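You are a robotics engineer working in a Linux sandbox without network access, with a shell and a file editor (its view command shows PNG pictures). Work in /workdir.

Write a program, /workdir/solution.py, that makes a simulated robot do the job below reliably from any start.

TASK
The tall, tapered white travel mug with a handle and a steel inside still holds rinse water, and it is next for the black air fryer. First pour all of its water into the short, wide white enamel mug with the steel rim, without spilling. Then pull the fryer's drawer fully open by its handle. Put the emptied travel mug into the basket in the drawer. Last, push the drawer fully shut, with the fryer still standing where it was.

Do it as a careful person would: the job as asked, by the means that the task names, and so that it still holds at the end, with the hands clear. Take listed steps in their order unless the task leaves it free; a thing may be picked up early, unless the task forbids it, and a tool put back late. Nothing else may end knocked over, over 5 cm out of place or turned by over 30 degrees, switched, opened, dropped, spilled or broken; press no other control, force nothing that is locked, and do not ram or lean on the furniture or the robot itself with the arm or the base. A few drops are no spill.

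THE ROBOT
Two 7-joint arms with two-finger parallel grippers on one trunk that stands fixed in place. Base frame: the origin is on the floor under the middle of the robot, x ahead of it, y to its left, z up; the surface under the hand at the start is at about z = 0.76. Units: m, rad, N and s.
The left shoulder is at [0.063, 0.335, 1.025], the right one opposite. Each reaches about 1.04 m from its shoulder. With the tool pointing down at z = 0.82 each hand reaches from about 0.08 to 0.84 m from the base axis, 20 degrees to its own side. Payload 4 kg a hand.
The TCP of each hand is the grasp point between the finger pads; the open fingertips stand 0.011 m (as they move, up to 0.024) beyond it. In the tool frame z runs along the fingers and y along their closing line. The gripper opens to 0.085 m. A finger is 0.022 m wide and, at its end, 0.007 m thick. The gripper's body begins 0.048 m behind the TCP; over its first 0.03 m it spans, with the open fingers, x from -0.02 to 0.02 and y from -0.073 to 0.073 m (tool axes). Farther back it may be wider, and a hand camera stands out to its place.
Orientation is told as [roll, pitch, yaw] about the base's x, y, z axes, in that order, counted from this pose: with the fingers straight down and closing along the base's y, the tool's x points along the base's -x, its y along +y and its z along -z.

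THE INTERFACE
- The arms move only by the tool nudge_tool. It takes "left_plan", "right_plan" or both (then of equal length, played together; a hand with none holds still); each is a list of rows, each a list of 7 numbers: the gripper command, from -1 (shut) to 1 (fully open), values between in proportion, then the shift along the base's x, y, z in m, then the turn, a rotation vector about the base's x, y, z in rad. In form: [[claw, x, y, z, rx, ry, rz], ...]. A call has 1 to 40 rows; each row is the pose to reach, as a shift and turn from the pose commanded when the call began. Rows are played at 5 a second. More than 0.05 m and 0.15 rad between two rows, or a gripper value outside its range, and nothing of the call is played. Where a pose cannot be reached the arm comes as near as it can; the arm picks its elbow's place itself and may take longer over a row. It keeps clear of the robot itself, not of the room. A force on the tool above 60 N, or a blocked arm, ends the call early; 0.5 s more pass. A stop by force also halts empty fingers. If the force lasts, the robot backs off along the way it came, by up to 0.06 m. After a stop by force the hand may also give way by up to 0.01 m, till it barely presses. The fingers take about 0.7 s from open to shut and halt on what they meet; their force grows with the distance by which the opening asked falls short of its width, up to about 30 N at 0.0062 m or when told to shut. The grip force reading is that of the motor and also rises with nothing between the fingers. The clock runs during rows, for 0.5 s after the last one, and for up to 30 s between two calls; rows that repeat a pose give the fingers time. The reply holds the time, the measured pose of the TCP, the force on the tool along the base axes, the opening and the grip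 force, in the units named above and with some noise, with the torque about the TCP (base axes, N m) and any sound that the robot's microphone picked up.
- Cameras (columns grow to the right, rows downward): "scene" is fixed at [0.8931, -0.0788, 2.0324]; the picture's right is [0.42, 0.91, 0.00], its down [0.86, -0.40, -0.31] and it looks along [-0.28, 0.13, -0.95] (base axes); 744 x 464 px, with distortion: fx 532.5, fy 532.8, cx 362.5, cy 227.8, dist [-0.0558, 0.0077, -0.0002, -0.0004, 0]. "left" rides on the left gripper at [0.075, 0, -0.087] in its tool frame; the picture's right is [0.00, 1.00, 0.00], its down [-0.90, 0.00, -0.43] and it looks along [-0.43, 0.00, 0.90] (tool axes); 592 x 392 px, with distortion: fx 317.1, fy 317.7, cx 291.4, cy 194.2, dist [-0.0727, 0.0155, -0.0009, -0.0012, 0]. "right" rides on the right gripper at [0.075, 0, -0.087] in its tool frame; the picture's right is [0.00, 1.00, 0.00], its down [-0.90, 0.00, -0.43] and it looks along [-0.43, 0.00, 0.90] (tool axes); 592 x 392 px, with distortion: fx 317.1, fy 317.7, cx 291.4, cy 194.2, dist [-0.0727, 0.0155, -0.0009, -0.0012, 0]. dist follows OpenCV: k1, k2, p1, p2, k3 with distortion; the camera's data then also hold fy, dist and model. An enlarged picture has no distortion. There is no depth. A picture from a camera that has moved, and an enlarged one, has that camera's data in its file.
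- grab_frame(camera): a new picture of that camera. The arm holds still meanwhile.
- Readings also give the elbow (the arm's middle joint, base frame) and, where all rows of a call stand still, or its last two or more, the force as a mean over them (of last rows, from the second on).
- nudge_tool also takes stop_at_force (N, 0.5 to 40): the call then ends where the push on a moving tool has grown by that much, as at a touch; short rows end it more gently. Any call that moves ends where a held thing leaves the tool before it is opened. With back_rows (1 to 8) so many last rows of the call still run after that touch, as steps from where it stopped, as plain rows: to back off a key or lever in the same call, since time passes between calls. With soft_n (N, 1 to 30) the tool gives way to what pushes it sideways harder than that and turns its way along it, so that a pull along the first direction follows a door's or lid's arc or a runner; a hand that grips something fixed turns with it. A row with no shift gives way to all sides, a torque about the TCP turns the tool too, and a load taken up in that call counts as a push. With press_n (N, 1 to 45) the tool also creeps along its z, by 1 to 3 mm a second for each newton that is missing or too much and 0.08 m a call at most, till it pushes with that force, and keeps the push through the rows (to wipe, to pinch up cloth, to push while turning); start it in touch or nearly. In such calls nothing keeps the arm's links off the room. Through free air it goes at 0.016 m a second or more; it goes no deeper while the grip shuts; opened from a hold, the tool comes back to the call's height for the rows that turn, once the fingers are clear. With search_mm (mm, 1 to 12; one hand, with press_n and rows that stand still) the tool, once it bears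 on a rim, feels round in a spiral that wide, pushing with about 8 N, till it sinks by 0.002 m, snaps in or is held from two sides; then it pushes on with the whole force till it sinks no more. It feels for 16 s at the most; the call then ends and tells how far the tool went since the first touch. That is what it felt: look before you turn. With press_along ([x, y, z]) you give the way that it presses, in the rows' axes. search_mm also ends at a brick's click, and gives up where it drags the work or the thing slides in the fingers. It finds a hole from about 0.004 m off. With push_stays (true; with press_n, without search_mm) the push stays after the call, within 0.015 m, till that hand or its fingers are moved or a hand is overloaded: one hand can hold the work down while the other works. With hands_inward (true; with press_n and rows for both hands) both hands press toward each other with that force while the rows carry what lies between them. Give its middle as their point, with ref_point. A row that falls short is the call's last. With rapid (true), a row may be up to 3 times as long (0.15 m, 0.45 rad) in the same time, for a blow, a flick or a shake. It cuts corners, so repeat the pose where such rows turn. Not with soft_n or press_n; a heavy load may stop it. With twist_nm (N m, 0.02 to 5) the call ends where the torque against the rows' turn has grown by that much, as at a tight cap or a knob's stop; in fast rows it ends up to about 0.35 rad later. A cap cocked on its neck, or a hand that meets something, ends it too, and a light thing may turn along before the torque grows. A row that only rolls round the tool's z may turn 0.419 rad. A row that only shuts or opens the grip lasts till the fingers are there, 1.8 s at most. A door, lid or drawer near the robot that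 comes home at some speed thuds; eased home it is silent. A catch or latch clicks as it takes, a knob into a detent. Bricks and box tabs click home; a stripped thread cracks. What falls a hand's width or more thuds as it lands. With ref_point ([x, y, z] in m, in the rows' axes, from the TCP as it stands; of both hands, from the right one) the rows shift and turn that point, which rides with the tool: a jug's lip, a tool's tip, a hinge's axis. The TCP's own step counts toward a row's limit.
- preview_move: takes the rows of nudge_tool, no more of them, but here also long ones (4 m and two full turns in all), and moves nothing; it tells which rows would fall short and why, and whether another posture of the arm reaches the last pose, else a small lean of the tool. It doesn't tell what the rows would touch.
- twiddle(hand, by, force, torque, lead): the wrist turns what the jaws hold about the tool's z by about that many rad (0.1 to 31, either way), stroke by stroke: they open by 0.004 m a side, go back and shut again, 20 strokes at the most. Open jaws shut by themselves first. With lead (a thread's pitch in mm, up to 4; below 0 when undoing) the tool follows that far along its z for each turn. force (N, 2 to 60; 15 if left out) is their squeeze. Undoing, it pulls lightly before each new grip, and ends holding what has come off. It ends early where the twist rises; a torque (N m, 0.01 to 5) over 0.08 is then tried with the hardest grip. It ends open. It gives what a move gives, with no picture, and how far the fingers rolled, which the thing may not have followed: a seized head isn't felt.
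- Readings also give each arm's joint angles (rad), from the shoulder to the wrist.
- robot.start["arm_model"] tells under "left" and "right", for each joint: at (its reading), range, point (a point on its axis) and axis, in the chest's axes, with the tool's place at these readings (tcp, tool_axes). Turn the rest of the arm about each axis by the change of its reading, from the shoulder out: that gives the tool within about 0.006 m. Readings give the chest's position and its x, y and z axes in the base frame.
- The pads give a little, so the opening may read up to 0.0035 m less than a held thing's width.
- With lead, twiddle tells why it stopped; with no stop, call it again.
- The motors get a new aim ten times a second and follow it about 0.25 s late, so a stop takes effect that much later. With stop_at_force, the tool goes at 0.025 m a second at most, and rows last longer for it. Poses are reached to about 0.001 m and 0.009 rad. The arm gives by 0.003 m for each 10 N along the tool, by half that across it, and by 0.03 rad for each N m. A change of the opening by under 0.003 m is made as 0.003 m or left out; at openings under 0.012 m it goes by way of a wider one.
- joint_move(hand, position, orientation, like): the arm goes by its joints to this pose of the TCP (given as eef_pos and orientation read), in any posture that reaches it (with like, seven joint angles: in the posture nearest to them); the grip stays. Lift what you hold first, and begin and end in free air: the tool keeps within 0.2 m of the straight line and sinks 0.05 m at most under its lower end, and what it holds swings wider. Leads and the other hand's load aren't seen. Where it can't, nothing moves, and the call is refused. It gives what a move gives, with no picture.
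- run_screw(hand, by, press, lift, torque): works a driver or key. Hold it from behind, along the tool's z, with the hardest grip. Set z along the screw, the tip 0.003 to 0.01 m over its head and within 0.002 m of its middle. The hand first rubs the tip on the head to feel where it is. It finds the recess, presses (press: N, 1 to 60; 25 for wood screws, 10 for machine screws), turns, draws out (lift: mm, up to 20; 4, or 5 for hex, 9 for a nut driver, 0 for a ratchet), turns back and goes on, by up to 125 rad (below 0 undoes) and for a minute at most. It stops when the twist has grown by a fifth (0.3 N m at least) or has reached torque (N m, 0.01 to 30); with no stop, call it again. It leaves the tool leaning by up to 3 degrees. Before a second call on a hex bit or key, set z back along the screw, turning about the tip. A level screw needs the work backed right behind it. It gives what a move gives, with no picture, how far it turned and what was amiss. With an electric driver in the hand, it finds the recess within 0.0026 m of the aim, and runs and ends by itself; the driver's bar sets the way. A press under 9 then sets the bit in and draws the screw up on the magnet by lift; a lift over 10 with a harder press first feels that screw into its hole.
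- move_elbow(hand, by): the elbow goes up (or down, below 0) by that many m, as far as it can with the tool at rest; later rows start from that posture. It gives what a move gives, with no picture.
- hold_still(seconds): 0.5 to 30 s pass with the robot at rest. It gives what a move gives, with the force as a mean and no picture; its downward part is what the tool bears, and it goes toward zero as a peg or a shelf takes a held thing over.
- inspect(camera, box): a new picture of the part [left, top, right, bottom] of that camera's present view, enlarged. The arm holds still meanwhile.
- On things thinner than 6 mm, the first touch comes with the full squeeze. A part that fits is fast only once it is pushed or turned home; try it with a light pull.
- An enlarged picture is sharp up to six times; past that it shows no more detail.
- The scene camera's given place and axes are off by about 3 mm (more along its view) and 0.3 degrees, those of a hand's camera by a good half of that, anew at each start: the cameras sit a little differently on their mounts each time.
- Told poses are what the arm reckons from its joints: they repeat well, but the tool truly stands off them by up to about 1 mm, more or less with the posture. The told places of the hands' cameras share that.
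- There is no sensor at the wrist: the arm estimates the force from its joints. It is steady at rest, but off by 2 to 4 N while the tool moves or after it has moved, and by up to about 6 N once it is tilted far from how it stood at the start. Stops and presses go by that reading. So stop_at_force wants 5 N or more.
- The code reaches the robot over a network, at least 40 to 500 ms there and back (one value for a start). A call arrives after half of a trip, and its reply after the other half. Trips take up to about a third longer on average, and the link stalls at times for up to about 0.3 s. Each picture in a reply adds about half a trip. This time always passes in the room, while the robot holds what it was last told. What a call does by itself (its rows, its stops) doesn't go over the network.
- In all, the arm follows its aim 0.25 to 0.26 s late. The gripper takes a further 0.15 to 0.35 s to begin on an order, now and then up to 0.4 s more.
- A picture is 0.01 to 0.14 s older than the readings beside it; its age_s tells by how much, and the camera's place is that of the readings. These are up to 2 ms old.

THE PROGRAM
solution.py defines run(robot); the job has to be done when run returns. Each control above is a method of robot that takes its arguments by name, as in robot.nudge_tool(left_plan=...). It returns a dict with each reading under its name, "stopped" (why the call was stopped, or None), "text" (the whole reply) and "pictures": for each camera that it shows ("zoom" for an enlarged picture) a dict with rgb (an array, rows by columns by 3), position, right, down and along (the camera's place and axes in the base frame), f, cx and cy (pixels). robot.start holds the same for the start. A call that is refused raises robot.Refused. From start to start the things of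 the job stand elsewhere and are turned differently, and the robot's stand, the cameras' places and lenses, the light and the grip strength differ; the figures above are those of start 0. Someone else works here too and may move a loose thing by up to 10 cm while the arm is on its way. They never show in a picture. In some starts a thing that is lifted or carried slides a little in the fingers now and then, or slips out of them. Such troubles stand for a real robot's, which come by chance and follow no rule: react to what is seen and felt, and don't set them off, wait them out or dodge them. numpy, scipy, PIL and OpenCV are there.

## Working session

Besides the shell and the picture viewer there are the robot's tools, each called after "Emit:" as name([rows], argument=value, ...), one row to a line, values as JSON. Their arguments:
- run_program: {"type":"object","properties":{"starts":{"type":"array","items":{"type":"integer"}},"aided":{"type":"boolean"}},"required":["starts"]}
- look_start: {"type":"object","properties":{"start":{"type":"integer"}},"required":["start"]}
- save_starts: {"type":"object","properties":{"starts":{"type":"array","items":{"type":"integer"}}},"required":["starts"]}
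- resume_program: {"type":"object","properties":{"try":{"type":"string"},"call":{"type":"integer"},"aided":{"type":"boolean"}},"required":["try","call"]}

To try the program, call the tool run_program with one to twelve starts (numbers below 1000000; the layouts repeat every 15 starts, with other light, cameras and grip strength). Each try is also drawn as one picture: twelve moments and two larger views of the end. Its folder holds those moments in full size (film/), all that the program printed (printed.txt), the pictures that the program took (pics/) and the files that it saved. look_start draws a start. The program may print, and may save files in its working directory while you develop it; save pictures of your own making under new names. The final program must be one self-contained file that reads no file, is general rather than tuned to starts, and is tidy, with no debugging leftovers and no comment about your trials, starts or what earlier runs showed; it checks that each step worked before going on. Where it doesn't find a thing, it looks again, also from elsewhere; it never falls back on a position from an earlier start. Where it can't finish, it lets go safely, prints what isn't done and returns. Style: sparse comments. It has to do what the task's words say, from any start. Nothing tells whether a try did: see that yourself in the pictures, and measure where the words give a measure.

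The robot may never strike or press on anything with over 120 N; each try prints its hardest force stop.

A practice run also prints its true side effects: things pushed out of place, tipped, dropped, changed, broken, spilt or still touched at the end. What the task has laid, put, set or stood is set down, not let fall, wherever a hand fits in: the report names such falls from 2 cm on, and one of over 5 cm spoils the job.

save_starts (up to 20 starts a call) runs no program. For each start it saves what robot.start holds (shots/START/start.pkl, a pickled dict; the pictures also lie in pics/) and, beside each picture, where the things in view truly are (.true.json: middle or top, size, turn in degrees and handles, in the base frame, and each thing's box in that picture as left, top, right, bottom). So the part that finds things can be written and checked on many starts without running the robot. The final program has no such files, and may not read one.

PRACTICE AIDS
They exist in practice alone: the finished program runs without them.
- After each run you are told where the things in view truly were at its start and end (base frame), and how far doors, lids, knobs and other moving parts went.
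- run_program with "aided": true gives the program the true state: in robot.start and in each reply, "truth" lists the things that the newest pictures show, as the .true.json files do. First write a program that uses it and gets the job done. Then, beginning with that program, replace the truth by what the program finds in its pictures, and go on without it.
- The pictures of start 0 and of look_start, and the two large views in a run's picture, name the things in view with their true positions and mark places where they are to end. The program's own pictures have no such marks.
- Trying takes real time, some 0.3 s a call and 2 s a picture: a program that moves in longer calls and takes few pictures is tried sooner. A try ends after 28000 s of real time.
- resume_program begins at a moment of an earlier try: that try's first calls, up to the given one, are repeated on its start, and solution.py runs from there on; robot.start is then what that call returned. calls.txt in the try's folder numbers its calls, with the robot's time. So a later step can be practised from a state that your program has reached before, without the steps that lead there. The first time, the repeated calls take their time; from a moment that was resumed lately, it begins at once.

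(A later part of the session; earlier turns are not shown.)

```bash
cd /workdir; for d in runs/036_* runs/037_*; do echo "$d $(wc -l < $d/calls.txt) $(grep -ciE 'left the tool|thud|stopped' $d/calls.txt) $(cat $d/printed.txt | tr '\n' ' ')"; done; echo; cut -c1-170 runs/037_start3013/calls.txt; ls runs/037_start3013 runs/037_start3013/film; ls runs/037_start3013/pics | grep png | tr '\n' ' '
```

```text
runs/036_start3000 103 0 Done. 
runs/036_start3001 107 0 Done. 
runs/036_start3002 99 0 Done. 
runs/036_start3003 134 0 Done. 
runs/036_start3004 114 0 Done. 
runs/036_start3005 101 0 Done. 
runs/036_start3006 116 0 Done. 
runs/036_start3007 107 0 Done. 
runs/037_start3008 108 0 Done. 
runs/037_start3009 106 0 Done. 
runs/037_start3010 118 0 Done. 
runs/037_start3011 99 0 Done. 
runs/037_start3012 108 0 Done. 
runs/037_start3013 134 0 Done. 
runs/037_start3014 121 0 Done. 

1 0.2 s grab_frame
2 0.5 s grab_frame
3 1.1 s grab_frame
4 1.4 s inspect
5 1.7 s grab_frame
6 2.0 s inspect
7 2.2 s inspect
8 2.4 s inspect
9 2.6 s grab_frame
10 2.9 s inspect
11 3.1 s inspect
12 7.7 s joint_move
13 9.7 s joint_move
14 10.9 s nudge_tool
15 13.5 s joint_move
16 16.1 s joint_move
17 18.6 s joint_move
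18 21.2 s joint_move
19 23.7 s joint_move
20 26.2 s joint_move
21 28.8 s joint_move
22 31.3 s joint_move
23 31.4 s grab_frame
24 31.7 s inspect
25 36.9 s nudge_tool
26 37.0 s grab_frame
27 37.3 s inspect
28 40.9 s nudge_tool
29 41.1 s grab_frame
30 42.8 s nudge_tool
31 44.2 s nudge_tool
32 44.4 s grab_frame
33 45.5 s nudge_tool
34 47.4 s nudge_tool
35 48.9 s nudge_tool
36 49.7 s nudge_tool
37 52.8 s nudge_tool
38 52.9 s grab_frame
39 53.2 s inspect
40 58.4 s joint_move
41 61.7 s joint_move
42 62.5 s nudge_tool
43 63.5 s joint_move
44 64.5 s joint_move
45 64.6 s grab_frame
46 64.9 s inspect
47 70.1 s nudge_tool
48 70.2 s grab_frame
49 70.6 s inspect
50 74.2 s nudge_tool
51 74.3 s grab_frame
52 76.0 s nudge_tool
53 77.5 s nudge_tool
54 77.6 s grab_frame
55 79.9 s nudge_tool
56 80.1 s grab_frame
57 81.5 s joint_move
58 82.4 s joint_move
59 86.9 s nudge_tool
60 87.0 s grab_frame
61 87.3 s grab_frame
62 87.6 s inspect
63 90.7 s nudge_tool
64 90.8 s grab_frame
65 91.1 s inspect
66 91.3 s inspect
67 96.5 s nudge_tool
68 101.3 s nudge_tool
69 105.0 s hold_still
70 109.8 s nudge_tool
71 109.9 s grab_frame
72 110.2 s grab_frame
73 115.5 s nudge_tool
74 116.9 s nudge_tool
75 119.2 s nudge_tool
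76 121.2 s nudge_tool
77 122.6 s nudge_tool
78 123.5 s nudge_tool
79 126.5 s nudge_tool
80 126.6 s grab_frame
81 127.0 s inspect
82 128.7 s nudge_tool
83 133.0 s joint_move
84 137.3 s joint_move
85 138.7 s nudge_tool
86 138.8 s grab_frame
87 140.7 s nudge_tool
88 143.9 s nudge_tool
89 145.8 s nudge_tool
90 152.2 s nudge_tool
91 156.5 s nudge_tool
92 162.1 s nudge_tool
93 163.7 s nudge_tool
94 165.7 s joint_move
95 167.4 s joint_move
96 169.3 s joint_move
97 171.1 s joint_move
98 172.9 s joint_move
99 174.7 s joint_move
100 176.4 s joint_move
101 178.1 s joint_move
102 178.2 s grab_frame
103 178.5 s inspect
104 183.7 s nudge_tool
105 183.9 s grab_frame
106 184.2 s inspect
107 187.8 s nudge_tool
108 187.9 s grab_frame
109 189.6 s nudge_tool
110 191.1 s nudge_tool
111 191.2 s grab_frame
112 193.5 s nudge_tool
113 193.7 s grab_frame
114 199.7 s nudge_tool
115 199.8 s grab_frame
116 206.7 s nudge_tool
117 207.8 s nudge_tool
118 210.2 s nudge_tool
119 211.7 s nudge_tool
120 214.8 s nudge_tool
121 216.3 s joint_move
122 217.5 s joint_move
123 217.6 s grab_frame
124 220.3 s joint_move
125 222.1 s joint_move
126 226.5 s nudge_tool
127 228.2 s nudge_tool
128 229.2 s nudge_tool
129 230.2 s nudge_tool
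130 231.3 s nudge_tool
131 232.6 s nudge_tool
132 234.4 s nudge_tool
133 234.5 s grab_frame
134 236.4 s nudge_tool
runs/037_start3013:
calls.txt
film
film.png
pics
printed.txt
solution.py

runs/037_start3013/film:
00_0s.png
01_8s.png
02_24s.png
03_43s.png
04_64s.png
05_81s.png
06_96s.png
07_117s.png
08_141s.png
09_171s.png
10_207s.png
11_236s.png
000_left.png 000_right.png 000_scene.png 001_scene.png 002_scene.png 003_left.png 004_zoom.png 005_left.png 006_zoom.png 007_zoom.png 008_zoom.png 009_right.png 010_zoom.png 011_zoom.png 028_right.png 029_zoom.png 032_right.png 033_zoom.png 035_right.png 039_right.png 046_right.png 047_zoom.png 055_right.png 056_zoom.png 059_right.png 060_zoom.png 062_right.png 066_right.png 068_right.png 074_right.png 075_left.png 076_zoom.png 078_left.png 079_zoom.png 080_zoom.png 087_right.png 088_scene.png 098_right.png 099_zoom.png 105_right.png 125_left.png 126_zoom.png 129_left.png 130_zoom.png 132_left.png 135_left.png 138_left.png 140_left.png 149_left.png 161_right.png 
```

View /workdir/runs/037_start3013/film.png

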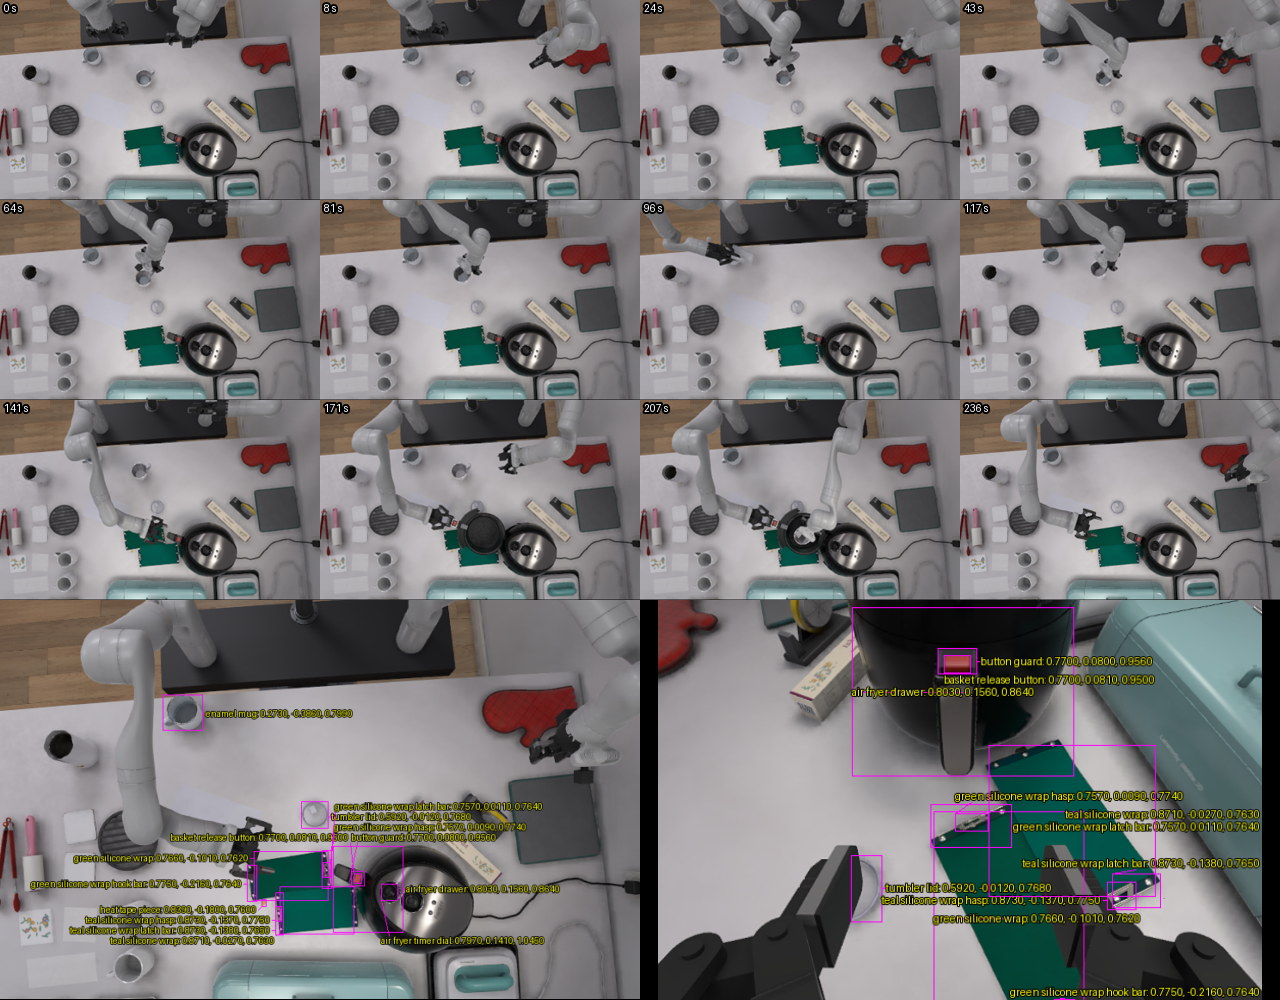

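```bash
cd /workdir; sed -n 1,520p solution.py
```

```text
"""Pour the travel mug into the enamel mug, then shut it in the air fryer's basket."""
import contextlib
import itertools

import cv2
import numpy as np
from scipy import ndimage, signal
from scipy.spatial import cKDTree
from scipy.spatial.transform import Rotation

rad = np.radians
UP = np.array([0.0, 0.0, 1.0])
OTHER = {"left": "right", "right": "left"}
TOOL_DOWN = np.diag([-1.0, 1.0, -1.0])
CAMERA_IN_TOOL = np.array([0.075, 0.0, -0.087])
CAMERA_LEAN = np.arcsin(0.43)
POLE = np.array([[-0.05, 0.0, z] for z in np.arange(0.8, 1.65, 0.07)])
SWIVELS = rad([-60, -40, -20, 0, 20, 40, 60])
TABLE = 0.76

# "Mug" is the travel mug and "cup" the enamel one; each is placed by the middle of its rim.
MUG_HEIGHT, MUG_RADIUS, CUP_HEIGHT = 0.124, 0.042, 0.078
HOVER, LOW_HOVER, NEAR, CARRY = 0.18, 0.12, 0.07, 0.1
FULL_TILT = rad(106)
WIDE, ROUND_STRAP = 0.085, 0.048
# The mug's wall as heights and radii, and the tilt at which it lies when it has fallen.
WALL = [0.0, 0.02, 0.04, 0.06, 0.08, 0.1, 0.124], [0.0315, 0.0339, 0.0366, 0.0397, 0.041, 0.042, 0.043]
LYING = rad(82)

# The fryer is placed by its red button; lengths count outward along the drawer, heights from the table.
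BUTTON_HEIGHT, GRIP_HEIGHT, BASKET_FLOOR, OVER_DRAWER = 0.193, 0.141, 0.048, 0.22
BUTTON_TO_GRIP, BUTTON_TO_BASKET, DRAWER_TRAVEL, STAND_OFF = 0.036, -0.159, 0.235, 0.22


class Failed(Exception):
    pass


class Slipped(Failed):
    pass


# ---------------------------------------------------------------- geometry

def unit(v):
    v = np.asarray(v, float)
    return v / np.linalg.norm(v, axis=-1, keepdims=True)


def dist(a, b):
    return np.linalg.norm(np.subtract(a, b), axis=-1)


def gap(places, others):
    return cKDTree(others).query(places)[0]


def wrap(a):
    return (a + np.pi) % (2 * np.pi) - np.pi


def heading(a):
    a = np.asarray(a, float)
    return np.stack([np.cos(a), np.sin(a), 0 * a], -1)


def bearing(v):
    return np.arctan2(v[..., 1], v[..., 0])


def about(axis, angle):
    return Rotation.from_rotvec(np.asarray(axis, float) * np.asarray(angle, float)[..., None]).as_matrix()


def apply(R, v):
    return np.einsum("...ij,...j->...i", R, v)


def inverse(R):
    return np.swapaxes(R, -1, -2)


def turn_between(Ra, Rb):
    return Rotation.from_matrix(Rb @ Ra.T).as_rotvec()


def leaning(yaw, lean):
    """Tool axes with the fingers `lean` from straight down toward `yaw`, the camera on top."""
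    return about(UP, yaw) @ about([0, 1, 0], np.pi - np.asarray(lean)) @ np.diag([-1.0, -1.0, 1.0])


def between(a, b, step, turn):
    """Poses from a (left out) to b, at most `step` and `turn` apart."""
    spin = turn_between(a[1], b[1])
    n = int(max(1, np.ceil(dist(a[0], b[0]) / step), np.ceil(np.linalg.norm(spin) / turn)))
    return [(a[0] + (b[0] - a[0]) * t, Rotation.from_rotvec(spin * t).as_matrix() @ a[1])
            for t in np.arange(1, n + 1) / n]


# ---------------------------------------------------------------- arm model

class Arm:
    """Kinematics of one arm, for many postures at once."""

    def __init__(self, model, chest):
        self.at, self.range = np.array(model["at"]), np.array(model["range"])
        self.point, self.axis = np.array(model["point"]) + chest, unit(model["axis"])
        self.tcp, self.axes = np.array(model["tcp"]) + chest, np.array(model["tool_axes"]).T
        self.skew = np.array([np.cross(np.eye(3), a) for a in self.axis])
        tip, R, joints, axes = (x[0] for x in self.forward(np.zeros((1, 7))))
        self.upright, self.sign, self.shoulder = R, np.sign(axes.sum(1)), joints[1]
        self.upper, self.fore, self.hand = np.diff([joints[1, 2], joints[3, 2], joints[5, 2], tip[2]])
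        self.column = self.shoulder - np.outer([0.0, 0.08, 0.16], UP)

    def forward(self, q):
        R, shift = np.broadcast_to(np.eye(3), (len(q), 3, 3)), 0.0
        joints, axes = [], []
        for i, K in enumerate(self.skew):
            joints.append(R @ self.point[i] + shift)
            axes.append(R @ self.axis[i])
            d = (q[:, i] - self.at[i])[:, None, None]
            R = R @ (np.eye(3) + np.sin(d) * K + (1 - np.cos(d)) * (K @ K))
            shift = joints[-1] - R @ self.point[i]
        return R @ self.tcp + shift, R @ self.axes, np.stack(joints, 1), np.stack(axes, 1)

    def follow(self, q, p, R, rounds=2):
        """The postures nearest to q that reach the poses, and how far they miss."""
        for k in range(rounds + 1):
            tip, now, joints, axes = self.forward(q)
            error = np.hstack([p - tip, 0.15 * np.cross(inverse(now), inverse(R)).sum(1)])
            if k < rounds:
                Jt = np.concatenate([np.cross(axes, tip[:, None] - joints), 0.3 * axes], 2)
                step = Jt @ np.linalg.solve(inverse(Jt) @ Jt + 1e-4 * np.eye(6), error[..., None])
                q = np.clip(q + step[..., 0], *self.range.T)
        return q, np.linalg.norm(error, axis=1)

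    def posture(self, p, R, swivel, flip):
        """Postures with the elbow `swivel` from straight up; `flip` picks the wrist's branch."""
        reach = p - self.hand * R[..., 2] - self.shoulder
        span = np.linalg.norm(reach, axis=-1, keepdims=True)
        along = np.broadcast_to(reach / span, (len(swivel), 3))
        side = unit(np.cross(UP, along))
        out = np.cross(along, side) * np.cos(swivel)[:, None] + side * np.sin(swivel)[:, None]
        c = np.clip((self.upper ** 2 + span ** 2 - self.fore ** 2) / (2 * self.upper * span), -1, 0.995)
        upper = along * c + out * np.sqrt(1 - c * c)
        q, F = [], np.eye(3)
        for link, other in ((upper, 0), (unit(reach - upper * self.upper), 0), (R[..., 2], flip)):
            v = apply(inverse(F), link)
            q += [wrap(bearing(v) + np.pi * other), np.arccos(np.clip(v[:, 2], -1, 1)) * (1 - 2 * other)]
            F = F @ about(UP, q[-2]) @ about([0, 1, 0], q[-1])
        q.append(bearing((inverse(F) @ R @ self.upright.T)[..., 0]))
        return self.follow(np.clip(np.stack(q, 1) * self.sign, *self.range.T), p, R, 5)[0]

    def body(self, q):
        """Points along the upper arm (4), the forearm (4) and the hand (4), then the camera."""
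        tip, R, joints, _ = self.forward(q)
        t = np.array([0.25, 0.5, 0.75, 1.0])[:, None]
        ends = [joints[:, 1], joints[:, 3], joints[:, 5], tip]
        links = [a[:, None] + (b - a)[:, None] * t for a, b in zip(ends, ends[1:])]
        return np.concatenate(links + [(tip + R @ CAMERA_IN_TOOL)[:, None]], 1)

    def sweep(self, q, poses):
        """The points of the arm at each of the poses, going there from posture q."""
        postures = [q]
        for pose in poses:
            postures.append(self.follow(postures[-1][None], *pose, 4)[0][0])
        return self.body(np.array(postures[1:]))

    def points(self, q):
        return np.vstack([self.column, self.body(q[None])[0]])

    def stowed(self):
        outward = [0.2, 0.5 * np.sign(self.shoulder[1]), 0.84]
        return np.vstack([self.column, self.shoulder + np.outer([0.1, 0.2, 0.3, 0.4], outward)])


def clearance(arm, q, others, fryer, lowest=0.14):
    """Room to spare in each posture: 1 is ample, below 0 is too little."""
    body = arm.body(q)
    beside = dist(body[:, 3:, :2], fryer[:2]) - 0.18
    return np.min([
        (np.minimum(q - arm.range[:, 0], arm.range[:, 1] - q).min(1) - 0.05) / 0.25,
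        (gap(body, others).min(1) - 0.15) / 0.06,
        (gap(body[:, 7:], arm.column).min(1) - 0.15) / 0.06,
        (body[:, :9, 2].min(1) - TABLE - lowest) / 0.04,
        np.maximum(beside, body[:, 3:, 2] - TABLE - 0.38).min(1) / 0.015,
    ], 0)


class Trial:
    """Plays many candidate motions on the arm model and keeps those with room to spare."""

    def __init__(self, arm, others, fryer, **known):
        self.arm, self.others, self.fryer = arm, np.vstack([POLE, others]), fryer
        self.data = {k: np.array([v], float) for k, v in dict(known, room=1, cost=0).items()}

    def __getitem__(self, name):
        return self.data[name]

    def __setitem__(self, name, value):
        self.data[name] = value

    def keep(self, which):
        self.data = {k: v[which] for k, v in self.data.items()}
        if not len(self["room"]):
            raise Failed("the arm has no room for the motion")

    def branch(self, **choices):
        grid = np.array(list(itertools.product(*choices.values())), float)
        n = len(self["room"])
        self.keep(np.repeat(np.arange(n), len(grid)))
        self.data.update(zip(choices, np.tile(grid, (n, 1)).T))

    def begin(self, motion, step=None, swivels=SWIVELS):
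        self.branch(swivel=swivels, flip=[0, 1])
        self["first"] = self["q"] = self.arm.posture(*motion(self, step), self["swivel"], self["flip"])
        self["cost"] = self["cost"] + 0.1 * np.abs(self["swivel"])
        self.go(motion, [step])

    def go(self, motion, steps, **limits):
        for step in steps:
            q, miss = self.arm.follow(self["q"], *motion(self, step))
            self["room"] = np.min([
                self["room"], clearance(self.arm, q, self.others, self.fryer, **limits), (q[:, 3] - 0.2) / 0.3,
                (0.004 - miss) / 0.003, (0.7 - np.abs(q - self["q"]).max(1)) / 0.35], 0)
            self["q"] = q
            self.keep(self["room"] > 0)

    def ranked(self, count=1):
        score = self["room"] - self["cost"]
        return [dict({k: v[i] for k, v in self.data.items()}, score=score[i]) for i in np.argsort(-score)[:count]]


# ---------------------------------------------------------------- motions
# Each gives the tool's pose for one plan or a whole trial. The mug's x axis points away from its handle.

# The pads reach into the handle's loop, so that its top is clamped behind them.
HOOK = np.array([-0.056, 0.0, -0.037]), leaning(0.0, rad(10))


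def tool_for(place, R):
    return place + apply(R, HOOK[0]), R @ HOOK[1]


def mug_in(tool):
    R = tool[1] @ HOOK[1].T
    return tool[0] - R @ HOOK[0], R


def holding(place, yaw, tilt=0.0):
    """The mug is tilted back toward its handle about its middle."""
    R = about(UP, yaw) @ about([0, -1, 0], tilt)
    return tool_for(place + MUG_HEIGHT / 2 * (R[..., 2] - UP), R)


def toppled(place, yaw, tilt=LYING):
    """The middle of the foot and the axes of a mug that rests on its foot's edge, its mouth toward `yaw`."""
    return place + np.multiply.outer(WALL[1][0] * np.sin(tilt), UP), about(UP, yaw) @ about([0, 1, 0], tilt)


def lifting(plan, rise):
    return holding(plan["place"] + np.multiply.outer(rise, UP), plan["yaw"])


def carrying(plan, u):
    along, way = u * u * (3 - 2 * u), plan["goal"] - plan["start"]
    place = plan["start"] + way * np.where(way > 0, [along, along, min(1, 4 * u)], [along, along, max(0, 4 * u - 3)])
    return holding(place, plan["yaw"] + u * plan["spin"], min(1, 3 * u) * plan["tilt"])


def lowering(plan, u):
    place = plan["goal"] + u * (plan["end"] - plan["goal"])
    return holding(place, plan["yaw"] + plan["spin"], np.maximum(plan["rest"], (1 - 1.1 * u) * plan["tilt"]))


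def leaving(plan, u):
    return holding(plan["end"] + np.multiply.outer(u * plan["hover"], UP), plan["yaw"] + plan["spin"])


def tipping(plan, u):
    """Tilts the mug with the rim's point `lip` just over the cup's opening."""
    yaw, tilt = plan["yaw"] + plan["spin"] + u * plan["drift"], u * FULL_TILT
    way = heading(yaw + plan["lip"])
    R = about(np.cross(UP, way), tilt + 0 * yaw) @ about(UP, yaw)
    over = np.interp(tilt, rad([0, 15, 30, 45, 60, 75, 90]), [0.146, 0.127, 0.088, 0.054, 0.037, 0.027, 0.021])
    return tool_for(plan["cup"] - 0.011 * way + over * UP - MUG_RADIUS * apply(R, heading(plan["lip"])), R)


def righting(plan, stage):
    """Looks at the fallen mug (stage 0), clasps it (1), lifts (2), carries (3), rights (4), stands (5) and leaves it.

    Clasped `reversed`, which keeps the hand away from the mouth's end, it is only laid down elsewhere."""
    rise, moved, turned, back = (np.interp(stage, range(8), course) for course in (
        [0.17, 0, 0.1, 0.1, 0.04, 0, 0, 0.16], [0, 0, 0, 1, 1, 1, 1, 1],
        [0, 0, 0, 0, 1, 1, 1, 1], [0, 0, 0, 0, 0, 0, 0.08, 0.08]))
    place = plan["place"] + moved * (plan["end"] - plan["place"]) + rise * UP
    foot, R = toppled(place, plan["yaw"] + moved * plan["spin"], LYING * (1 - turned * (1 - plan["reversed"])))
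    lean = np.where(plan["reversed"], 95, np.interp(stage, [0, 0.5], [97, 75]))
    tool = R @ leaning(0.0, rad(lean)) @ about(UP, np.pi * plan["reversed"])
    return foot + apply(R, np.array([-0.004, 0.0, 0.032])) - back * tool[..., 2], tool


PULL = [(0.0, STAND_OFF), (0.0, 0.12), (0.0, 0.06), *((out, 0.0) for out in np.linspace(0, DRAWER_TRAVEL, 5))]


def pulling(plan, where):
    """The hand with the drawer `out` metres open, `back` metres off its handle."""
    out, back = where
    R = leaning(bearing(-plan["out"]), plan["lean"])
    return plan["grip"] + out * plan["out"] - back * R[..., 2], R


def watching(plan, _=None):
    sight = leaning(plan["around"], plan["slant"])
    R = sight @ about(UP, plan["roll"]) @ about([0, 1, 0], CAMERA_LEAN)
    return plan["target"] - sight[..., 2] * plan["away"][..., None] - R @ CAMERA_IN_TOOL, R


def steps(count, first=0.0, last=1.0):
    return np.linspace(first, last, count + 1)[1:]


def choose_hover(trial):
    trial.branch(hover=[HOVER, LOW_HOVER])
    trial["cost"] = trial["cost"] + 5 * (HOVER - trial["hover"])


def try_taking(trial):
    choose_hover(trial)
    trial.begin(lambda plan, _: lifting(plan, plan["hover"]))
    trial.go(lifting, [LOW_HOVER, 0.06, 0.0, 0.05, CARRY])
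    trial["start"] = trial["place"] + CARRY * UP
    return trial


def try_carrying(trial, tilt=0.0):
    trial.branch(turns=[-1, 0, 1], tilt=[tilt])
    trial["spin"] = wrap(trial["aim"] - trial["yaw"]) + 2 * np.pi * trial["turns"]
    trial["cost"] = trial["cost"] + 0.04 * np.abs(trial["spin"]) + 0.3 * dist(trial["start"], trial["goal"])
    trial.keep(np.abs(trial["spin"]) < 4.3)
    trial.go(carrying, steps(18))
    return trial


def try_pouring(trial, cup):
    trial.branch(aim=rad(np.arange(0, 360, 20)))
    other_shoulder = trial.arm.shoulder * [1, -1, 1]
    trial["cost"] = trial["cost"] + 0.3 * np.maximum(0, np.cos(trial["aim"] - bearing(cup - other_shoulder))) ** 2
    trial["cup"] = np.tile(cup, (len(trial["aim"]), 1))
    trial["goal"] = cup - 0.053 * heading(trial["aim"]) + 0.146 * UP
    try_carrying(trial)
    trial.branch(lip=rad([-60, -30, 0, 30, 60]), drift=rad([-40, 0, 40]))
    trial["cost"] = trial["cost"] + 0.15 * np.abs(trial["lip"]) + 0.1 * np.abs(trial["drift"])
    trial.go(tipping, np.linspace(0, 1, 13))
    return trial


def keep_apart(trial, place, yaw, things, least):
    mug = np.stack([place, place - 0.06 * heading(yaw)])
    trial.keep(gap(mug[..., :2], things[:, :2]).min(0) > least)


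def try_standing(trial, spots, cup, drawer):
    trial.branch(spot=range(len(spots)), aim=rad(np.arange(0, 360, 30)), rest=[0.0])
    trial["end"] = spots[trial["spot"].astype(int)]
    trial["goal"] = trial["end"] + CARRY * UP
    trial["cost"] = trial["cost"] + 0.03 * trial["spot"]
    keep_apart(trial, trial["end"], trial["aim"], cup[None], 0.14)
    keep_apart(trial, trial["end"], trial["aim"], drawer, 0.22)
    try_carrying(trial)
    trial.go(lowering, steps(2))
    choose_hover(trial)
    trial.go(leaving, steps(3))
    return trial


def try_loading(trial, basket):
    """At the end of the arm's reach the mug is set down leaning by `rest`."""
    trial.branch(aim=bearing(basket - trial.arm.shoulder) + rad([-20, 0, 20]), rest=rad([0, 7]))
    trial["cost"] = trial["cost"] + 5 * trial["rest"]
    trial["end"] = basket + 0.013 * heading(trial["aim"]) + MUG_HEIGHT * UP
    trial["goal"] = trial["end"] + (OVER_DRAWER - BASKET_FLOOR) * UP
    try_carrying(trial, rad(20))
    trial.go(lowering, steps(5))
    return trial


def try_righting(trial, spots, clutter):
    trial.branch(reversed=[0, 1])
    trial["end"], trial["spin"] = trial["place"], 0 * trial["yaw"]
    trial.begin(righting, 0)
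    trial.go(righting, steps(6, 0, 2))
    trial.branch(spot=range(len(spots)), spin=rad(np.arange(-195, 200, 15)))
    trial["end"] = spots[trial["spot"].astype(int)] - MUG_HEIGHT * UP
    trial["cost"] = trial["cost"] + 1.5 * trial["reversed"] + 0.04 * np.abs(trial["spin"])
    trial.go(righting, steps(16, 2, 3))
    trial.go(righting, steps(12, 3, 6), lowest=0.05)
    hand = trial.arm.body(trial["q"])[:, 8:12]
    trial["room"] = np.minimum(trial["room"], (gap(hand[..., :2], clutter).min(1) - 0.055) / 0.04)
    trial.go(righting, steps(3, 6, 7), lowest=0.05)
    return trial


def try_pulling(trial):
    trial.branch(lean=rad([45, 50, 55, 60]))
    trial["cost"] = trial["cost"] + np.abs(trial["lean"] - rad(55))
    trial.begin(pulling, PULL[0])
    trial.go(pulling, PULL)
    return trial


def try_watching(trial, blockers):
    trial.branch(around=rad(np.arange(0, 360, 20)), slant=rad([15, 30, 45, 57]), away=[0.38, 0.5, 0.62, 0.75],
                 roll=rad([0, 60, -60, 180]))
    trial.keep(watching(trial)[0][:, 2] > TABLE + 0.27)
    trial.begin(watching, swivels=rad([-40, 0, 40]))
    back = -leaning(trial["around"], trial["slant"])[..., 2] * trial["away"][:, None]
    free = gap(trial["target"][:, None] + back[:, None] * steps(8)[1:, None], blockers).min(1)
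    trial["room"] = np.minimum(trial["room"], 0.6)
    trial["cost"] = trial["cost"] + 0.6 * trial["away"] + 0.15 * trial["slant"] + 10 * np.maximum(0, 0.13 - free)
    return trial


def course(plan):
    """The tool's poses for a planned use of the mug."""
    poses = [lifting(plan, rise) for rise in (plan["hover"], NEAR, 0.0, CARRY)] if "place" in plan else []
    if "goal" in plan:
        poses += [carrying(plan, u) for u in steps(9)]
    if "end" in plan:
        poses += [lowering(plan, u) for u in steps(2)]
    if "lip" in plan:
        poses += [tipping(plan, u) for u in steps(8)]
    return poses


# ---------------------------------------------------------------- seeing

REACH = 0.85
MUG_RIM, CUP_RIM = 0.0417, 0.043
# The top of the mug's handle: distances from the axis, heights from the rim.
STRAP_TOP = [0.046, 0.06, 0.068, 0.073], [-0.015, -0.014, -0.017, -0.023]
STRAP_HALF_WIDTH = 0.008
# The fryer's two dials: outward from the button, height over the table, slope.
DIALS, DIAL_RADIUS = [(-0.0695, 0.281, rad(30)), (-0.1195, 0.305, rad(15))], 0.024


class View:
    """One picture, read at places in the base frame."""

    def __init__(self, picture):
        self.rgb = picture["rgb"].astype(np.float32)
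        self.grey = np.log(self.rgb.mean(2) + 15)
        self.eye = np.array(picture["position"])
        self.axes = np.array([picture["right"], picture["down"], picture["along"]])
        self.focal = np.array([picture["f"], picture.get("fy", picture["f"])])
        self.middle = np.array([picture["cx"], picture["cy"]])
        self.lens = np.array(picture.get("dist", np.zeros(5)), float)

    def pixels(self, places):
        local = (places - self.eye) @ self.axes.T
        xy = local[..., :2] / np.maximum(local[..., 2:], 1e-3)
        r2, (k1, k2, p1, p2) = (xy ** 2).sum(-1, keepdims=True), self.lens[:4]
        bent = xy * (1 + k1 * r2 + k2 * r2 ** 2 + 2 * (xy @ [p2, p1])[..., None]) + r2 * [p2, p1]
        return self.middle + self.focal * bent

    def read(self, places, blur, image=None):
        """The picture at the places, smoothed over `blur` metres; NaN outside it."""
        image = self.grey if image is None else image
        away = np.median(dist(places, self.eye))
        image = cv2.GaussianBlur(image, (0, 0), max(0.5, blur * self.focal[0] / away))
        return ndimage.map_coordinates(image, np.moveaxis(self.pixels(places), -1, 0)[::-1], order=1, cval=np.nan)

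    def box(self, place, half):
        """The part of the picture round a place, or None if that is out of view."""
        middle, size = self.pixels(place), np.array(self.grey.shape[::-1])
        if (middle < 0).any() or (middle > size).any():
            return None
        span = half * self.focal[0] / ((place - self.eye) @ self.axes[2])
        return np.clip([middle - span, middle + span], 0, size).astype(int).ravel().tolist()


def mount_error(view, tool):
    """How far a hand's camera sits from its told place, in tool axes, judged by the open fingertips."""
    span = np.arange(-0.015, 0.015, 0.0001)
    A, b, shifts = np.zeros((3, 3)), np.zeros(3), []
    for side in (-1, 1):
        corner = np.array([0.011, side * WIDE / 2, 0.011])
        grid = corner + np.stack(np.meshgrid(-span, side * span, [0.0], indexing="ij"), -1)[:, :, 0]
        light = np.exp(view.read(tool[0] + grid @ tool[1].T, 0.0003))
        edges = [ndimage.uniform_filter1d(slope, 41, axis, origin=-20).clip(0)
                 for slope, axis in zip(np.gradient(-light), (1, 0))]
        dark = np.roll(light, (-15, -15), (0, 1)) < 0.7 * np.median(light[:100])
        score = (edges[0] * edges[1] * dark)[50:250, 50:250]
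        seen = grid[50:250, 50:250].reshape(-1, 3)[score.argmax()]
        ray = unit(seen - CAMERA_IN_TOOL)
        across = np.eye(3) - np.outer(ray, ray)
        A, b = A + across, b + across @ (corner - CAMERA_IN_TOOL)
        shifts.append(seen - corner)
    error = np.linalg.solve(A, b)
    return error if abs(shifts[0][0] - shifts[1][0]) < 0.0012 and np.linalg.norm(error) < 0.009 else np.zeros(3)


def level_grid(low, high, step, z):
    axes = [np.arange(a, b, step) for a, b in zip(low, high)]
    return np.stack(np.meshgrid(*axes, [z], indexing="ij"), -1)[:, :, 0]


TABLE_GRID = level_grid([0.0, -0.8], [0.9, 0.8], 0.003, TABLE)


def bare_table(view):
    fine, broad = view.read(TABLE_GRID, 0.003), view.read(TABLE_GRID, 0.012)
    return (np.abs(fine - broad) < 0.06) & (fine > np.nanpercentile(fine, 70) - 0.5)


def open_spots(clutter):
    """A few places for the mug with bare table all round, the roomiest first."""
    grid = level_grid([0.3, -0.1], [0.47, 0.36], 0.01, TABLE + MUG_HEIGHT).reshape(-1, 3)
    room, spots = gap(grid[:, :2], clutter), []
    while room.max() > 0.085 and len(spots) < 4:
```

```bash
cd /workdir; sed -n 820,1341p solution.py
```

```text
        return hand == self.holder or hand == "right" and self.shut is not None

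    def basket(self):
        return np.append((self.fryer + DRAWER_TRAVEL * self.out)[:2], TABLE + BASKET_FLOOR)

    def drawer(self):
        return self.basket() + np.outer([0.0, 0.08], self.out)

    # ---- looking

    def rims(self, camera, z, size, near, within):
        """Rims of that size at height z that the camera shows, each with an enlarged picture."""
        view = self.body.view(camera)
        guesses = list(ring_guesses(view, z, size))
        if near is not None:
            guesses = sorted((g for g in guesses if dist(g, near) < within), key=lambda g: dist(g, near)) + [near]
        for guess in guesses:
            box = view.box(guess, 0.09)
            zoom = box and self.body.zoom(camera, box)
            rim = zoom and fit_rim(zoom, guess, size)
            if rim and abs(rim["beyond"]) < 0.008 + 0.04 * (view.eye[2] - z):
                expected = near is not None and dist(rim["place"], near) < 0.018
                if rim["share"] > (0.3 if expected else 0.7):
                    yield rim, zoom

    def see_mug(self, camera):
        z = TABLE + MUG_HEIGHT if self.mug is None else self.mug[2]
        yaws = rad(np.arange(-180, 180))
        for rim, zoom in self.rims(camera, z, MUG_RIM, self.mug, 0.5):
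            scores = handle_scores(zoom, rim["place"], yaws)
            yaw = yaws[ndimage.gaussian_filter1d(scores, 1.5, mode="wrap").argmax()]
            rival = scores[np.abs(wrap(yaws - yaw)) > 0.4].max()
            if rim["shine"] > 0.2 and scores.max() > max(0.4, 1.3 * rival):
                self.mug, self.yaw, self.fallen = rim["place"], yaw, None
                return True
        return False

    def see_fallen(self, camera):
        view = self.body.view(camera)
        for guess in fallen_guesses(view, self.mug):
            pose = fit_fallen(view, guess)
            if pose is not None:
                self.fallen = pose
                return True
        return False

    def clutter(self):
        """Where the table has never been seen bare, or the enamel mug stands."""
        self.bare |= bare_table(self.body.view("scene"))
        return TABLE_GRID[~self.bare | (dist(TABLE_GRID[..., :2], self.cup[:2]) < 0.07)][:, :2]

    def cup_seen_by(self, camera):
        rims = self.rims(camera, TABLE + CUP_HEIGHT, CUP_RIM, self.cup, 0.25)
        return next((rim["place"] for rim, _ in rims if rim["shine"] < 0.2), None)

    def see_cup(self, camera):
        place = self.cup_seen_by(camera)
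        if place is not None:
            self.cup = place
        return place is not None

    def see_fryer(self, camera):
        view = self.body.view(camera)
        button = find_button(view)
        if button is None:
            return False
        out, clearness = fryer_axis(view, button)
        if clearness > 0.3:
            self.place_fryer(button, out)
        return clearness > 0.3

    def place_fryer(self, button, out):
        self.button, self.out, self.fryer = button, out, button + BUTTON_TO_BASKET * out

    def find(self, name, see, z, size=None, near=None):
        """Looks from where the free hands are, then from over each place that may hold the thing."""
        hands = [hand for hand in OTHER if not self.busy(hand)]
        if any(see(hand) for hand in hands):
            return
        hints = list(ring_guesses(self.body.view("scene"), z, size)) if size else []
        if near is not None:
            hints += [near] + [place for place in near + ROUND_ABOUT if within_reach(place)]
            hints.sort(key=lambda hint: 0.15 if hint is near else dist(hint, near))
        for hint in hints + list(LOOKOUTS + z * UP):
            nearest = sorted(hands, key=lambda h: dist(self.body.arms[h].shoulder, hint))
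            for hand in nearest if abs(hint[1]) < 0.2 else nearest[:1]:
                if self.watch(hand, hint) and see(hand):
                    return
        raise Failed(f"{name} was not found")

    def find_mug(self):
        def see(camera):
            return self.see_mug(camera) or self.emptied and self.see_fallen(camera)

        self.find("the travel mug", see, TABLE + MUG_HEIGHT, MUG_RIM, self.mug)

    def find_cup(self):
        self.find("the enamel mug", self.see_cup, TABLE + CUP_HEIGHT, CUP_RIM, self.cup)

    def see_loaded(self):
        """Whether the light mug shows in the black basket."""
        place = self.basket() + MUG_HEIGHT * UP
        self.loaded = self.watch("left", place) and light_share(self.body.view("left"), place, 0.07) > 0.18
        return self.loaded

    def mug_sits(self, hand):
        """Whether the hand's camera shows the mug's rim where the hook has it."""
        place, R = mug_in(self.body.pose(hand))
        rim = fit_rim(self.body.view(hand), place, MUG_RIM, R)
        return bool(rim) and rim["share"] > 0.3 and dist(rim["place"], place) < 0.008 and abs(rim["beyond"]) < 0.008

    def holds_water(self):
        return water_tint(self.body.view(self.holder), *mug_in(self.body.pose(self.holder))) > 0.025

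    # ---- planning and keeping the arms apart

    def trial(self, hand, others=None, **known):
        if others is None:
            other = OTHER[hand]
            others = self.occupied(other) if self.busy(other) else self.body.arms[other].stowed()
        return Trial(self.body.arms[hand], others, self.fryer, **known)

    def trial_in_hand(self):
        place, R = mug_in(self.body.pose(self.holder))
        q = self.body.joints(self.holder)
        return self.trial(self.holder, start=place, yaw=bearing(R[:, 0]), q=q, first=q)

    def plan_pull(self):
        grip = self.button + BUTTON_TO_GRIP * self.out + (GRIP_HEIGHT - BUTTON_HEIGHT) * UP
        trial = self.trial("right", self.body.arms["left"].stowed(), grip=grip, out=self.out)
        return try_pulling(trial).ranked()[0]

    def use(self, trial):
        return try_loading(trial, self.basket()) if self.emptied else try_pouring(trial, self.cup)

    def ways(self, stands=None, onward=True):
        """For each arm that can, its ways to take the mug from the stands (place, yaw), `onward` to its next use."""
        stands = np.array([[*self.mug, self.yaw]]) if stands is None else stands
        loading, others, trials = onward and self.emptied, None, {}
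        if loading and self.shut is None:
            others = self.body.arms["right"].points(self.plan_pull()["q"])
        for hand in ["left"] if loading else OTHER:
            trial = self.trial(hand, others)
            trial.branch(stand=range(len(stands)))
            chosen = stands[trial["stand"].astype(int)]
            trial["place"], trial["yaw"] = chosen[:, :3], chosen[:, 3]
            with contextlib.suppress(Failed):
                if loading:
                    keep_apart(trial, trial["place"], trial["yaw"], self.drawer(), 0.2)
                trials[hand] = self.use(try_taking(trial)) if onward else try_taking(trial)
        return trials

    def occupied(self, hand):
        points = self.body.arms[hand].points(self.body.joints(hand))
        if hand == self.holder:
            points = np.vstack([points, mug_in(self.body.pose(hand))[0] - 0.06 * UP])
        return points

    def travel(self, hand, q):
        return self.body.travel(hand, q, self.occupied(OTHER[hand]), self.fryer)

    def watch(self, hand, target, sweep=(), blockers=None):
        """Aims a free hand's camera at the target from outside the other arm's sweep."""
        if self.busy(hand):
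            return False
        others = self.occupied(OTHER[hand])
        trial = self.trial(hand, np.vstack([others, *sweep]), target=target)
        try:
            try_watching(trial, others if blockers is None else np.vstack(blockers))
        except Failed:
            return False
        trial["cost"] = trial["cost"] + 0.05 * np.abs(trial["q"] - self.body.joints(hand)).sum(1)
        return any(self.travel(hand, plan["q"]) for plan in trial.ranked(6))

    def step_aside(self, hand, sweep):
        if not self.watch(hand, ASIDE[hand], sweep) and self.watch(OTHER[hand], ASIDE[OTHER[hand]]):
            self.watch(hand, ASIDE[hand], sweep)

    def make_way(self, hand, plan, poses):
        """Takes the other arm out of this hand's way; for a pour, to where it sees the cup."""
        other, sweep = OTHER[hand], self.body.arms[hand].sweep(plan["first"], poses)
        if "cup" in plan and self.watch(other, plan["cup"], sweep, sweep[-9:-5]):
            return
        if gap(sweep, self.occupied(other)).min() < 0.19:
            self.step_aside(other, sweep)
        if gap(sweep, self.occupied(other)).min() < 0.14:
            raise Failed("the other arm found no place out of the way")

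    def go_to(self, hand, plan, poses, opening):
        self.make_way(hand, plan, poses)
        self.body.grip(hand, opening)
        if self.travel(hand, plan["first"]):
            return
        self.step_aside(OTHER[hand], self.body.arms[hand].sweep(plan["first"], poses))
        if not self.travel(hand, plan["first"]):
            raise Failed(f"the {hand} arm found no way to its work")

    # ---- handling the mug

    def fetch(self, trials):
        """Lifts the mug by the best of the ways."""
        hand = max(trials, key=lambda h: trials[h].ranked()[0]["score"])
        plan = trials[hand].ranked()[0]
        self.go_to(hand, plan, course(plan), ROUND_STRAP)
        if self.come_down(hand, plan) and self.hook(hand):
            self.holder = hand
            if self.body.shift(hand, 0.015 * UP, 0.004) and self.mug_sits(hand):
                self.body.shift(hand, (CARRY - 0.015) * UP, 0.012)
                return True
            self.land(holding(self.mug, self.yaw))
        self.leave_mug(hand, plan["hover"])
        return False

    def come_down(self, hand, plan):
        for rise, step in ((NEAR, 0.02), (0.0, 0.005)):
            if not self.see_mug(hand):
                return False
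            if dist(self.mug, plan["place"]) > 0.02 or abs(wrap(self.yaw - plan["yaw"])) > 0.25:
                return False
            if not self.body.line(hand, holding(self.mug + rise * UP, self.yaw), step, stop_at_force=8):
                return False
        return self.mug_sits(hand)

    def hook(self, hand):
        """Shuts the fingers in the loop; a wide reading means that the pads pinch the strap instead."""
        body = self.body
        for _ in range(3):
            body.grip(hand, 0.0)
            if body.opening(hand) < 0.0152:
                return body.opening(hand) > 0.008
            body.grip(hand, 0.03)
            body.shift(hand, 0.0025 * heading(self.yaw))
        return False

    def carry(self, plan, back=False):
        count = int(max(8, dist(plan["start"], plan["goal"]) / 0.015, abs(plan["spin"]) / 0.08))
        return self.body.play(self.holder, [carrying(plan, 1 - u if back else u) for u in steps(count)])

    def land(self, pose, opening=ROUND_STRAP):
        """Lowers the mug till it stands, and lets go."""
        body, hand = self.body, self.holder
        if body.line(hand, (pose[0] + 0.008 * UP, pose[1]), 0.005, stop_at_force=8):
            body.shift(hand, -0.014 * UP, 0.002, stop_at_force=6)
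        body.grip(hand, opening)
        self.holder = None

    def leave_mug(self, hand, hover):
        self.body.grip(hand, ROUND_STRAP)
        self.body.shift(hand, (TABLE + MUG_HEIGHT + hover - mug_in(self.body.pose(hand))[0][2]) * UP, 0.015)
        if not self.see_mug(hand):
            self.find_mug()

    def put_down(self):
        """Stands the mug on bare table, placed and turned to suit its next use."""
        hand = self.holder
        spots = np.vstack([open_spots(self.clutter()), self.home])
        trial = try_standing(self.trial_in_hand(), spots, self.cup, self.drawer())
        stands, which = np.unique(np.column_stack([trial["end"], trial["aim"]]), axis=0, return_inverse=True)
        worth = np.full(len(stands), -3.0)
        for later in self.ways(stands).values():
            np.maximum.at(worth, later["stand"].astype(int), later["room"] - later["cost"])
        trial["cost"] = trial["cost"] - worth[which.ravel()]
        plan = trial.ranked()[0]
        self.make_way(hand, plan, course(plan))
        if not self.carry(plan):
            raise Failed("the travel mug could not be carried back")
        self.body.line(hand, lowering(plan, 0.6), 0.015)
        self.land(lowering(plan, 1.0))
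        self.mug, self.yaw = plan["end"], wrap(plan["aim"])
        self.leave_mug(hand, plan["hover"])

    def stand_anew(self):
        if self.shut is not None:
            self.shut_drawer()
        trials = self.ways(onward=False)
        if not trials:
            raise Failed("neither arm can take the travel mug")
        if self.fetch(trials):
            self.put_down()

    def stand_up(self):
        if self.shut is not None:
            self.shut_drawer()
        body, plans, clutter = self.body, {}, self.clutter()
        for hand in OTHER:
            with contextlib.suppress(Failed):
                trial = self.trial(hand, place=self.fallen[:3], yaw=self.fallen[3])
                plans[hand] = try_righting(trial, open_spots(clutter), clutter).ranked()[0]
        if not plans:
            raise Failed("neither arm can take the fallen travel mug")
        hand, plan = max(plans.items(), key=lambda item: item[1]["score"])
        self.go_to(hand, plan, [righting(plan, stage) for stage in steps(28, 0, 7)], WIDE)
        if self.clasp(hand, plan):
            if not body.play(hand, [righting(plan, stage) for stage in steps(60, 1, 4)]):
                raise Failed("the fallen travel mug could not be stood up")
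            self.land(righting(plan, 5), WIDE)
            self.mug = plan["end"] + MUG_HEIGHT * UP
            body.play(hand, [righting(plan, stage) for stage in steps(16, 5, 7)])
        else:
            body.grip(hand, WIDE)
            body.play(hand, [righting(plan, stage) for stage in (0.5, 0)])
        self.find_mug()

    def clasp(self, hand, plan):
        body = self.body
        if not self.see_fallen(hand) or dist(self.fallen[:3], plan["place"]) > 0.03:
            return False
        plan["place"], plan["yaw"] = self.fallen[:3], plan["yaw"] + wrap(self.fallen[3] - plan["yaw"])
        if body.line(hand, righting(plan, 0.5)) and body.line(hand, righting(plan, 1), 0.005, stop_at_force=8):
            body.grip(hand, 0.0)
        if 0.069 < body.opening(hand) < 0.079:
            self.holder = hand
        return self.holder == hand

    def bring(self, finish):
        """One attempt to bring the mug to its next use and `finish` that."""
        if not self.holder:
            trials = self.ways()
            if not trials:
                self.stand_anew()
            if not (trials and self.fetch(trials)):
                return False
        try:
            plan = self.use(self.trial_in_hand()).ranked()[0] if self.mug_sits(self.holder) else None
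        except Failed:
            plan = None
        if plan is None:
            self.put_down()
            return False
        self.make_way(self.holder, plan, course(plan))
        if self.carry(plan):
            if self.mug_sits(self.holder):
                return finish(plan)
            self.carry(plan, back=True)
        return False

    def after_slip(self):
        hand, self.holder = self.holder, None
        self.mug = np.append(mug_in(self.body.pose(hand))[0][:2], TABLE + MUG_HEIGHT)
        self.body.grip(hand, ROUND_STRAP)
        self.body.shift(hand, max(0.03, TABLE + 0.28 - self.body.pose(hand)[0][2]) * UP)
        self.body.grip(hand, WIDE)
        if self.shut is None or not self.see_loaded():
            self.find_mug()

    def keep_at(self, attempt, trouble):
        for _ in range(TRIES):
            try:
                if self.fallen is not None:
                    self.stand_up()
                elif attempt():
                    return
            except Slipped:
                if not self.holder:
                    raise
                self.after_slip()
        raise Failed(trouble)

    # ---- pouring

    def cup_stays(self):
        for camera in (OTHER[self.holder], "scene"):
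            place = self.cup_seen_by(camera)
            if place is not None:
                return dist(place, self.cup) < 0.018
        return self.cup_hidden

    def tip_out(self, plan):
        body, hand = self.body, self.holder
        reached = 0.0
        for until, rows in ((0.36, 12), (0.7, 22), (1.0, 20)):
            if reached < 0.5 and not self.cup_stays():
                break
            if not body.play(hand, [tipping(plan, u) for u in steps(rows, reached, until)]):
                break
            reached = until
        else:
            body.wait(3.0)
            self.emptied = True
        tilt = np.arccos(np.clip(mug_in(body.pose(hand))[1][2, 2], -1, 1)) / FULL_TILT
        if not body.play(hand, [tipping(plan, u) for u in steps(int(21 * tilt) + 1, tilt, 0.0)]):
            raise Failed("the travel mug could not be righted")
        self.emptied = self.emptied and not self.holds_water()
        if not self.emptied:
            self.carry(plan, back=True)
            self.find_cup()
            self.cup_hidden = dist(self.cup, plan["cup"]) < 0.018
        return self.emptied

    # ---- the drawer

    def stand_ready(self):
        if self.holder:
            self.put_down()
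        elif self.ways():
            return True
        else:
            self.stand_anew()
        return False

    def set_in_basket(self, plan):
        body, hand = self.body, self.holder
        if not body.play(hand, [lowering(plan, u) for u in steps(30, 0.0, 0.92)], stop_at_force=8):
            body.line(hand, lowering(plan, 0.0), 0.015)
            self.carry(plan, back=True)
            self.put_down()
            return False
        self.land(lowering(plan, 1.0))
        body.play(hand, [lowering(plan, u) for u in steps(12, 1.0, 0.0)])
        self.mug = plan["end"]
        if not self.see_loaded():
            self.find_mug()
            self.loaded = self.fallen is None and dist(self.mug, plan["end"]) < 0.05
        return self.loaded

    def button_shift(self):
        for _ in range(3):
            button = find_button(self.body.view("right"))
            if button is not None:
                return button - self.button
            self.body.shift("right", 0.025 * (UP + self.out))
        raise Failed("the drawer's handle was not seen from near")

    def take_drawer(self):
        body, plan = self.body, self.plan_pull()
        self.go_to("right", plan, [pulling(plan, where) for where in PULL], 0.07)
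        body.line("right", pulling(plan, (0.0, 0.12)))
        off = self.button_shift()
        self.place_fryer(self.button + off, self.out)
        if np.linalg.norm(off) > 0.03:
            return False
        self.shut = plan["grip"] = plan["grip"] + off
        if (body.line("right", pulling(plan, (0.0, 0.06)))
                and body.line("right", pulling(plan, (0.0, 0.0)), 0.005, stop_at_force=8)):
            body.grip("right", 0.0, soft_n=4)
        if 0.028 < body.opening("right") < 0.042:
            self.shut = body.pose("right")[0]
            return True
        self.leave_drawer()
        return False

    def slide(self, to, step, **options):
        """Moves the held drawer to `to` metres open; gives how far the hand then is from shut."""
        body = self.body
        body.shift("right", (to - (body.pose("right")[0] - self.shut) @ self.out) * self.out, step, **options)
        return (body.pose("right")[0] - self.shut) * [1, 1, 0]

    def leave_drawer(self):
        self.shut = None
        self.body.grip("right", 0.07)
        self.body.shift("right", -0.12 * self.body.pose("right")[1][:, 2])

    # ---- the steps

    def survey(self):
        self.bare = bare_table(self.body.view("scene"))
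        if not self.see_fryer("scene"):
            self.find("the fryer", self.see_fryer, TABLE + BUTTON_HEIGHT)
        self.find_mug()
        self.find_cup()
        self.home = self.mug

    def pour(self):
        self.keep_at(lambda: self.emptied or self.bring(self.tip_out), "the travel mug could not be emptied")

    def open_drawer(self):
        """The hand stays on the handle: the fryer would rock under a loaded, open drawer."""
        self.keep_at(self.stand_ready, "the travel mug could not be stood ready")
        self.keep_at(self.take_drawer, "the drawer's handle could not be taken")
        self.slide(0.02, 0.0007)
        self.place_fryer(self.button, unit(self.slide(DRAWER_TRAVEL - 0.008, 0.012, soft_n=5)))
        if abs(self.slide(DRAWER_TRAVEL + 0.008, 0.0006, stop_at_force=6) @ self.out - DRAWER_TRAVEL) > 0.009:
            raise Failed("the drawer did not come to its stop")

    def load(self):
        def attempt():
            if self.shut is None:
                self.open_drawer()
            return self.loaded or self.bring(self.set_in_basket)

        self.keep_at(attempt, "the travel mug could not be brought into the basket")

    def shut_drawer(self):
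        body = self.body
        p, R = body.pose("right")
        self.make_way("right", dict(first=body.joints("right")),
                      between((p, R), (self.shut, R), 0.06, 1.0) + [(self.shut - 0.12 * R[:, 2], R)])
        self.slide(0.008, 0.012, soft_n=5)
        for to in (0.004, 0.001, -0.001, -0.002):
            self.slide(to, 0.001)
        self.leave_drawer()
        if np.linalg.norm(self.button_shift()) > 0.005:
            raise Failed("the drawer's button is not back in its place")
        body.shift("right", (0.12 - STAND_OFF) * R[:, 2])

    def let_go(self):
        body = self.body
        with contextlib.suppress(Failed, body.robot.Refused):
            if self.holder and self.fallen is None:
                self.put_down()
        with contextlib.suppress(Failed, body.robot.Refused):
            if self.holder:
                body.shift(self.holder, (TABLE - body.pose(self.holder)[0][2]) * UP, 0.005, stop_at_force=6)
                body.grip(self.holder, WIDE)
                body.shift(self.holder, 0.12 * UP)
        if self.shut is not None:
            self.leave_drawer()


def run(robot):
    job = Job(robot)
    tasks = [("finding the things", job.survey), ("pouring out the water", job.pour),
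             ("opening the drawer", job.open_drawer), ("putting the mug in the basket", job.load),
             ("shutting the drawer", job.shut_drawer)]
    for done, (_, task) in enumerate(tasks):
        try:
            task()
        except Exception as reason:
            print(f"Stopped: {reason}. Not done: {', '.join(name for name, _ in tasks[done:])}.")
            job.let_go()
            return
    print("Done.")
```

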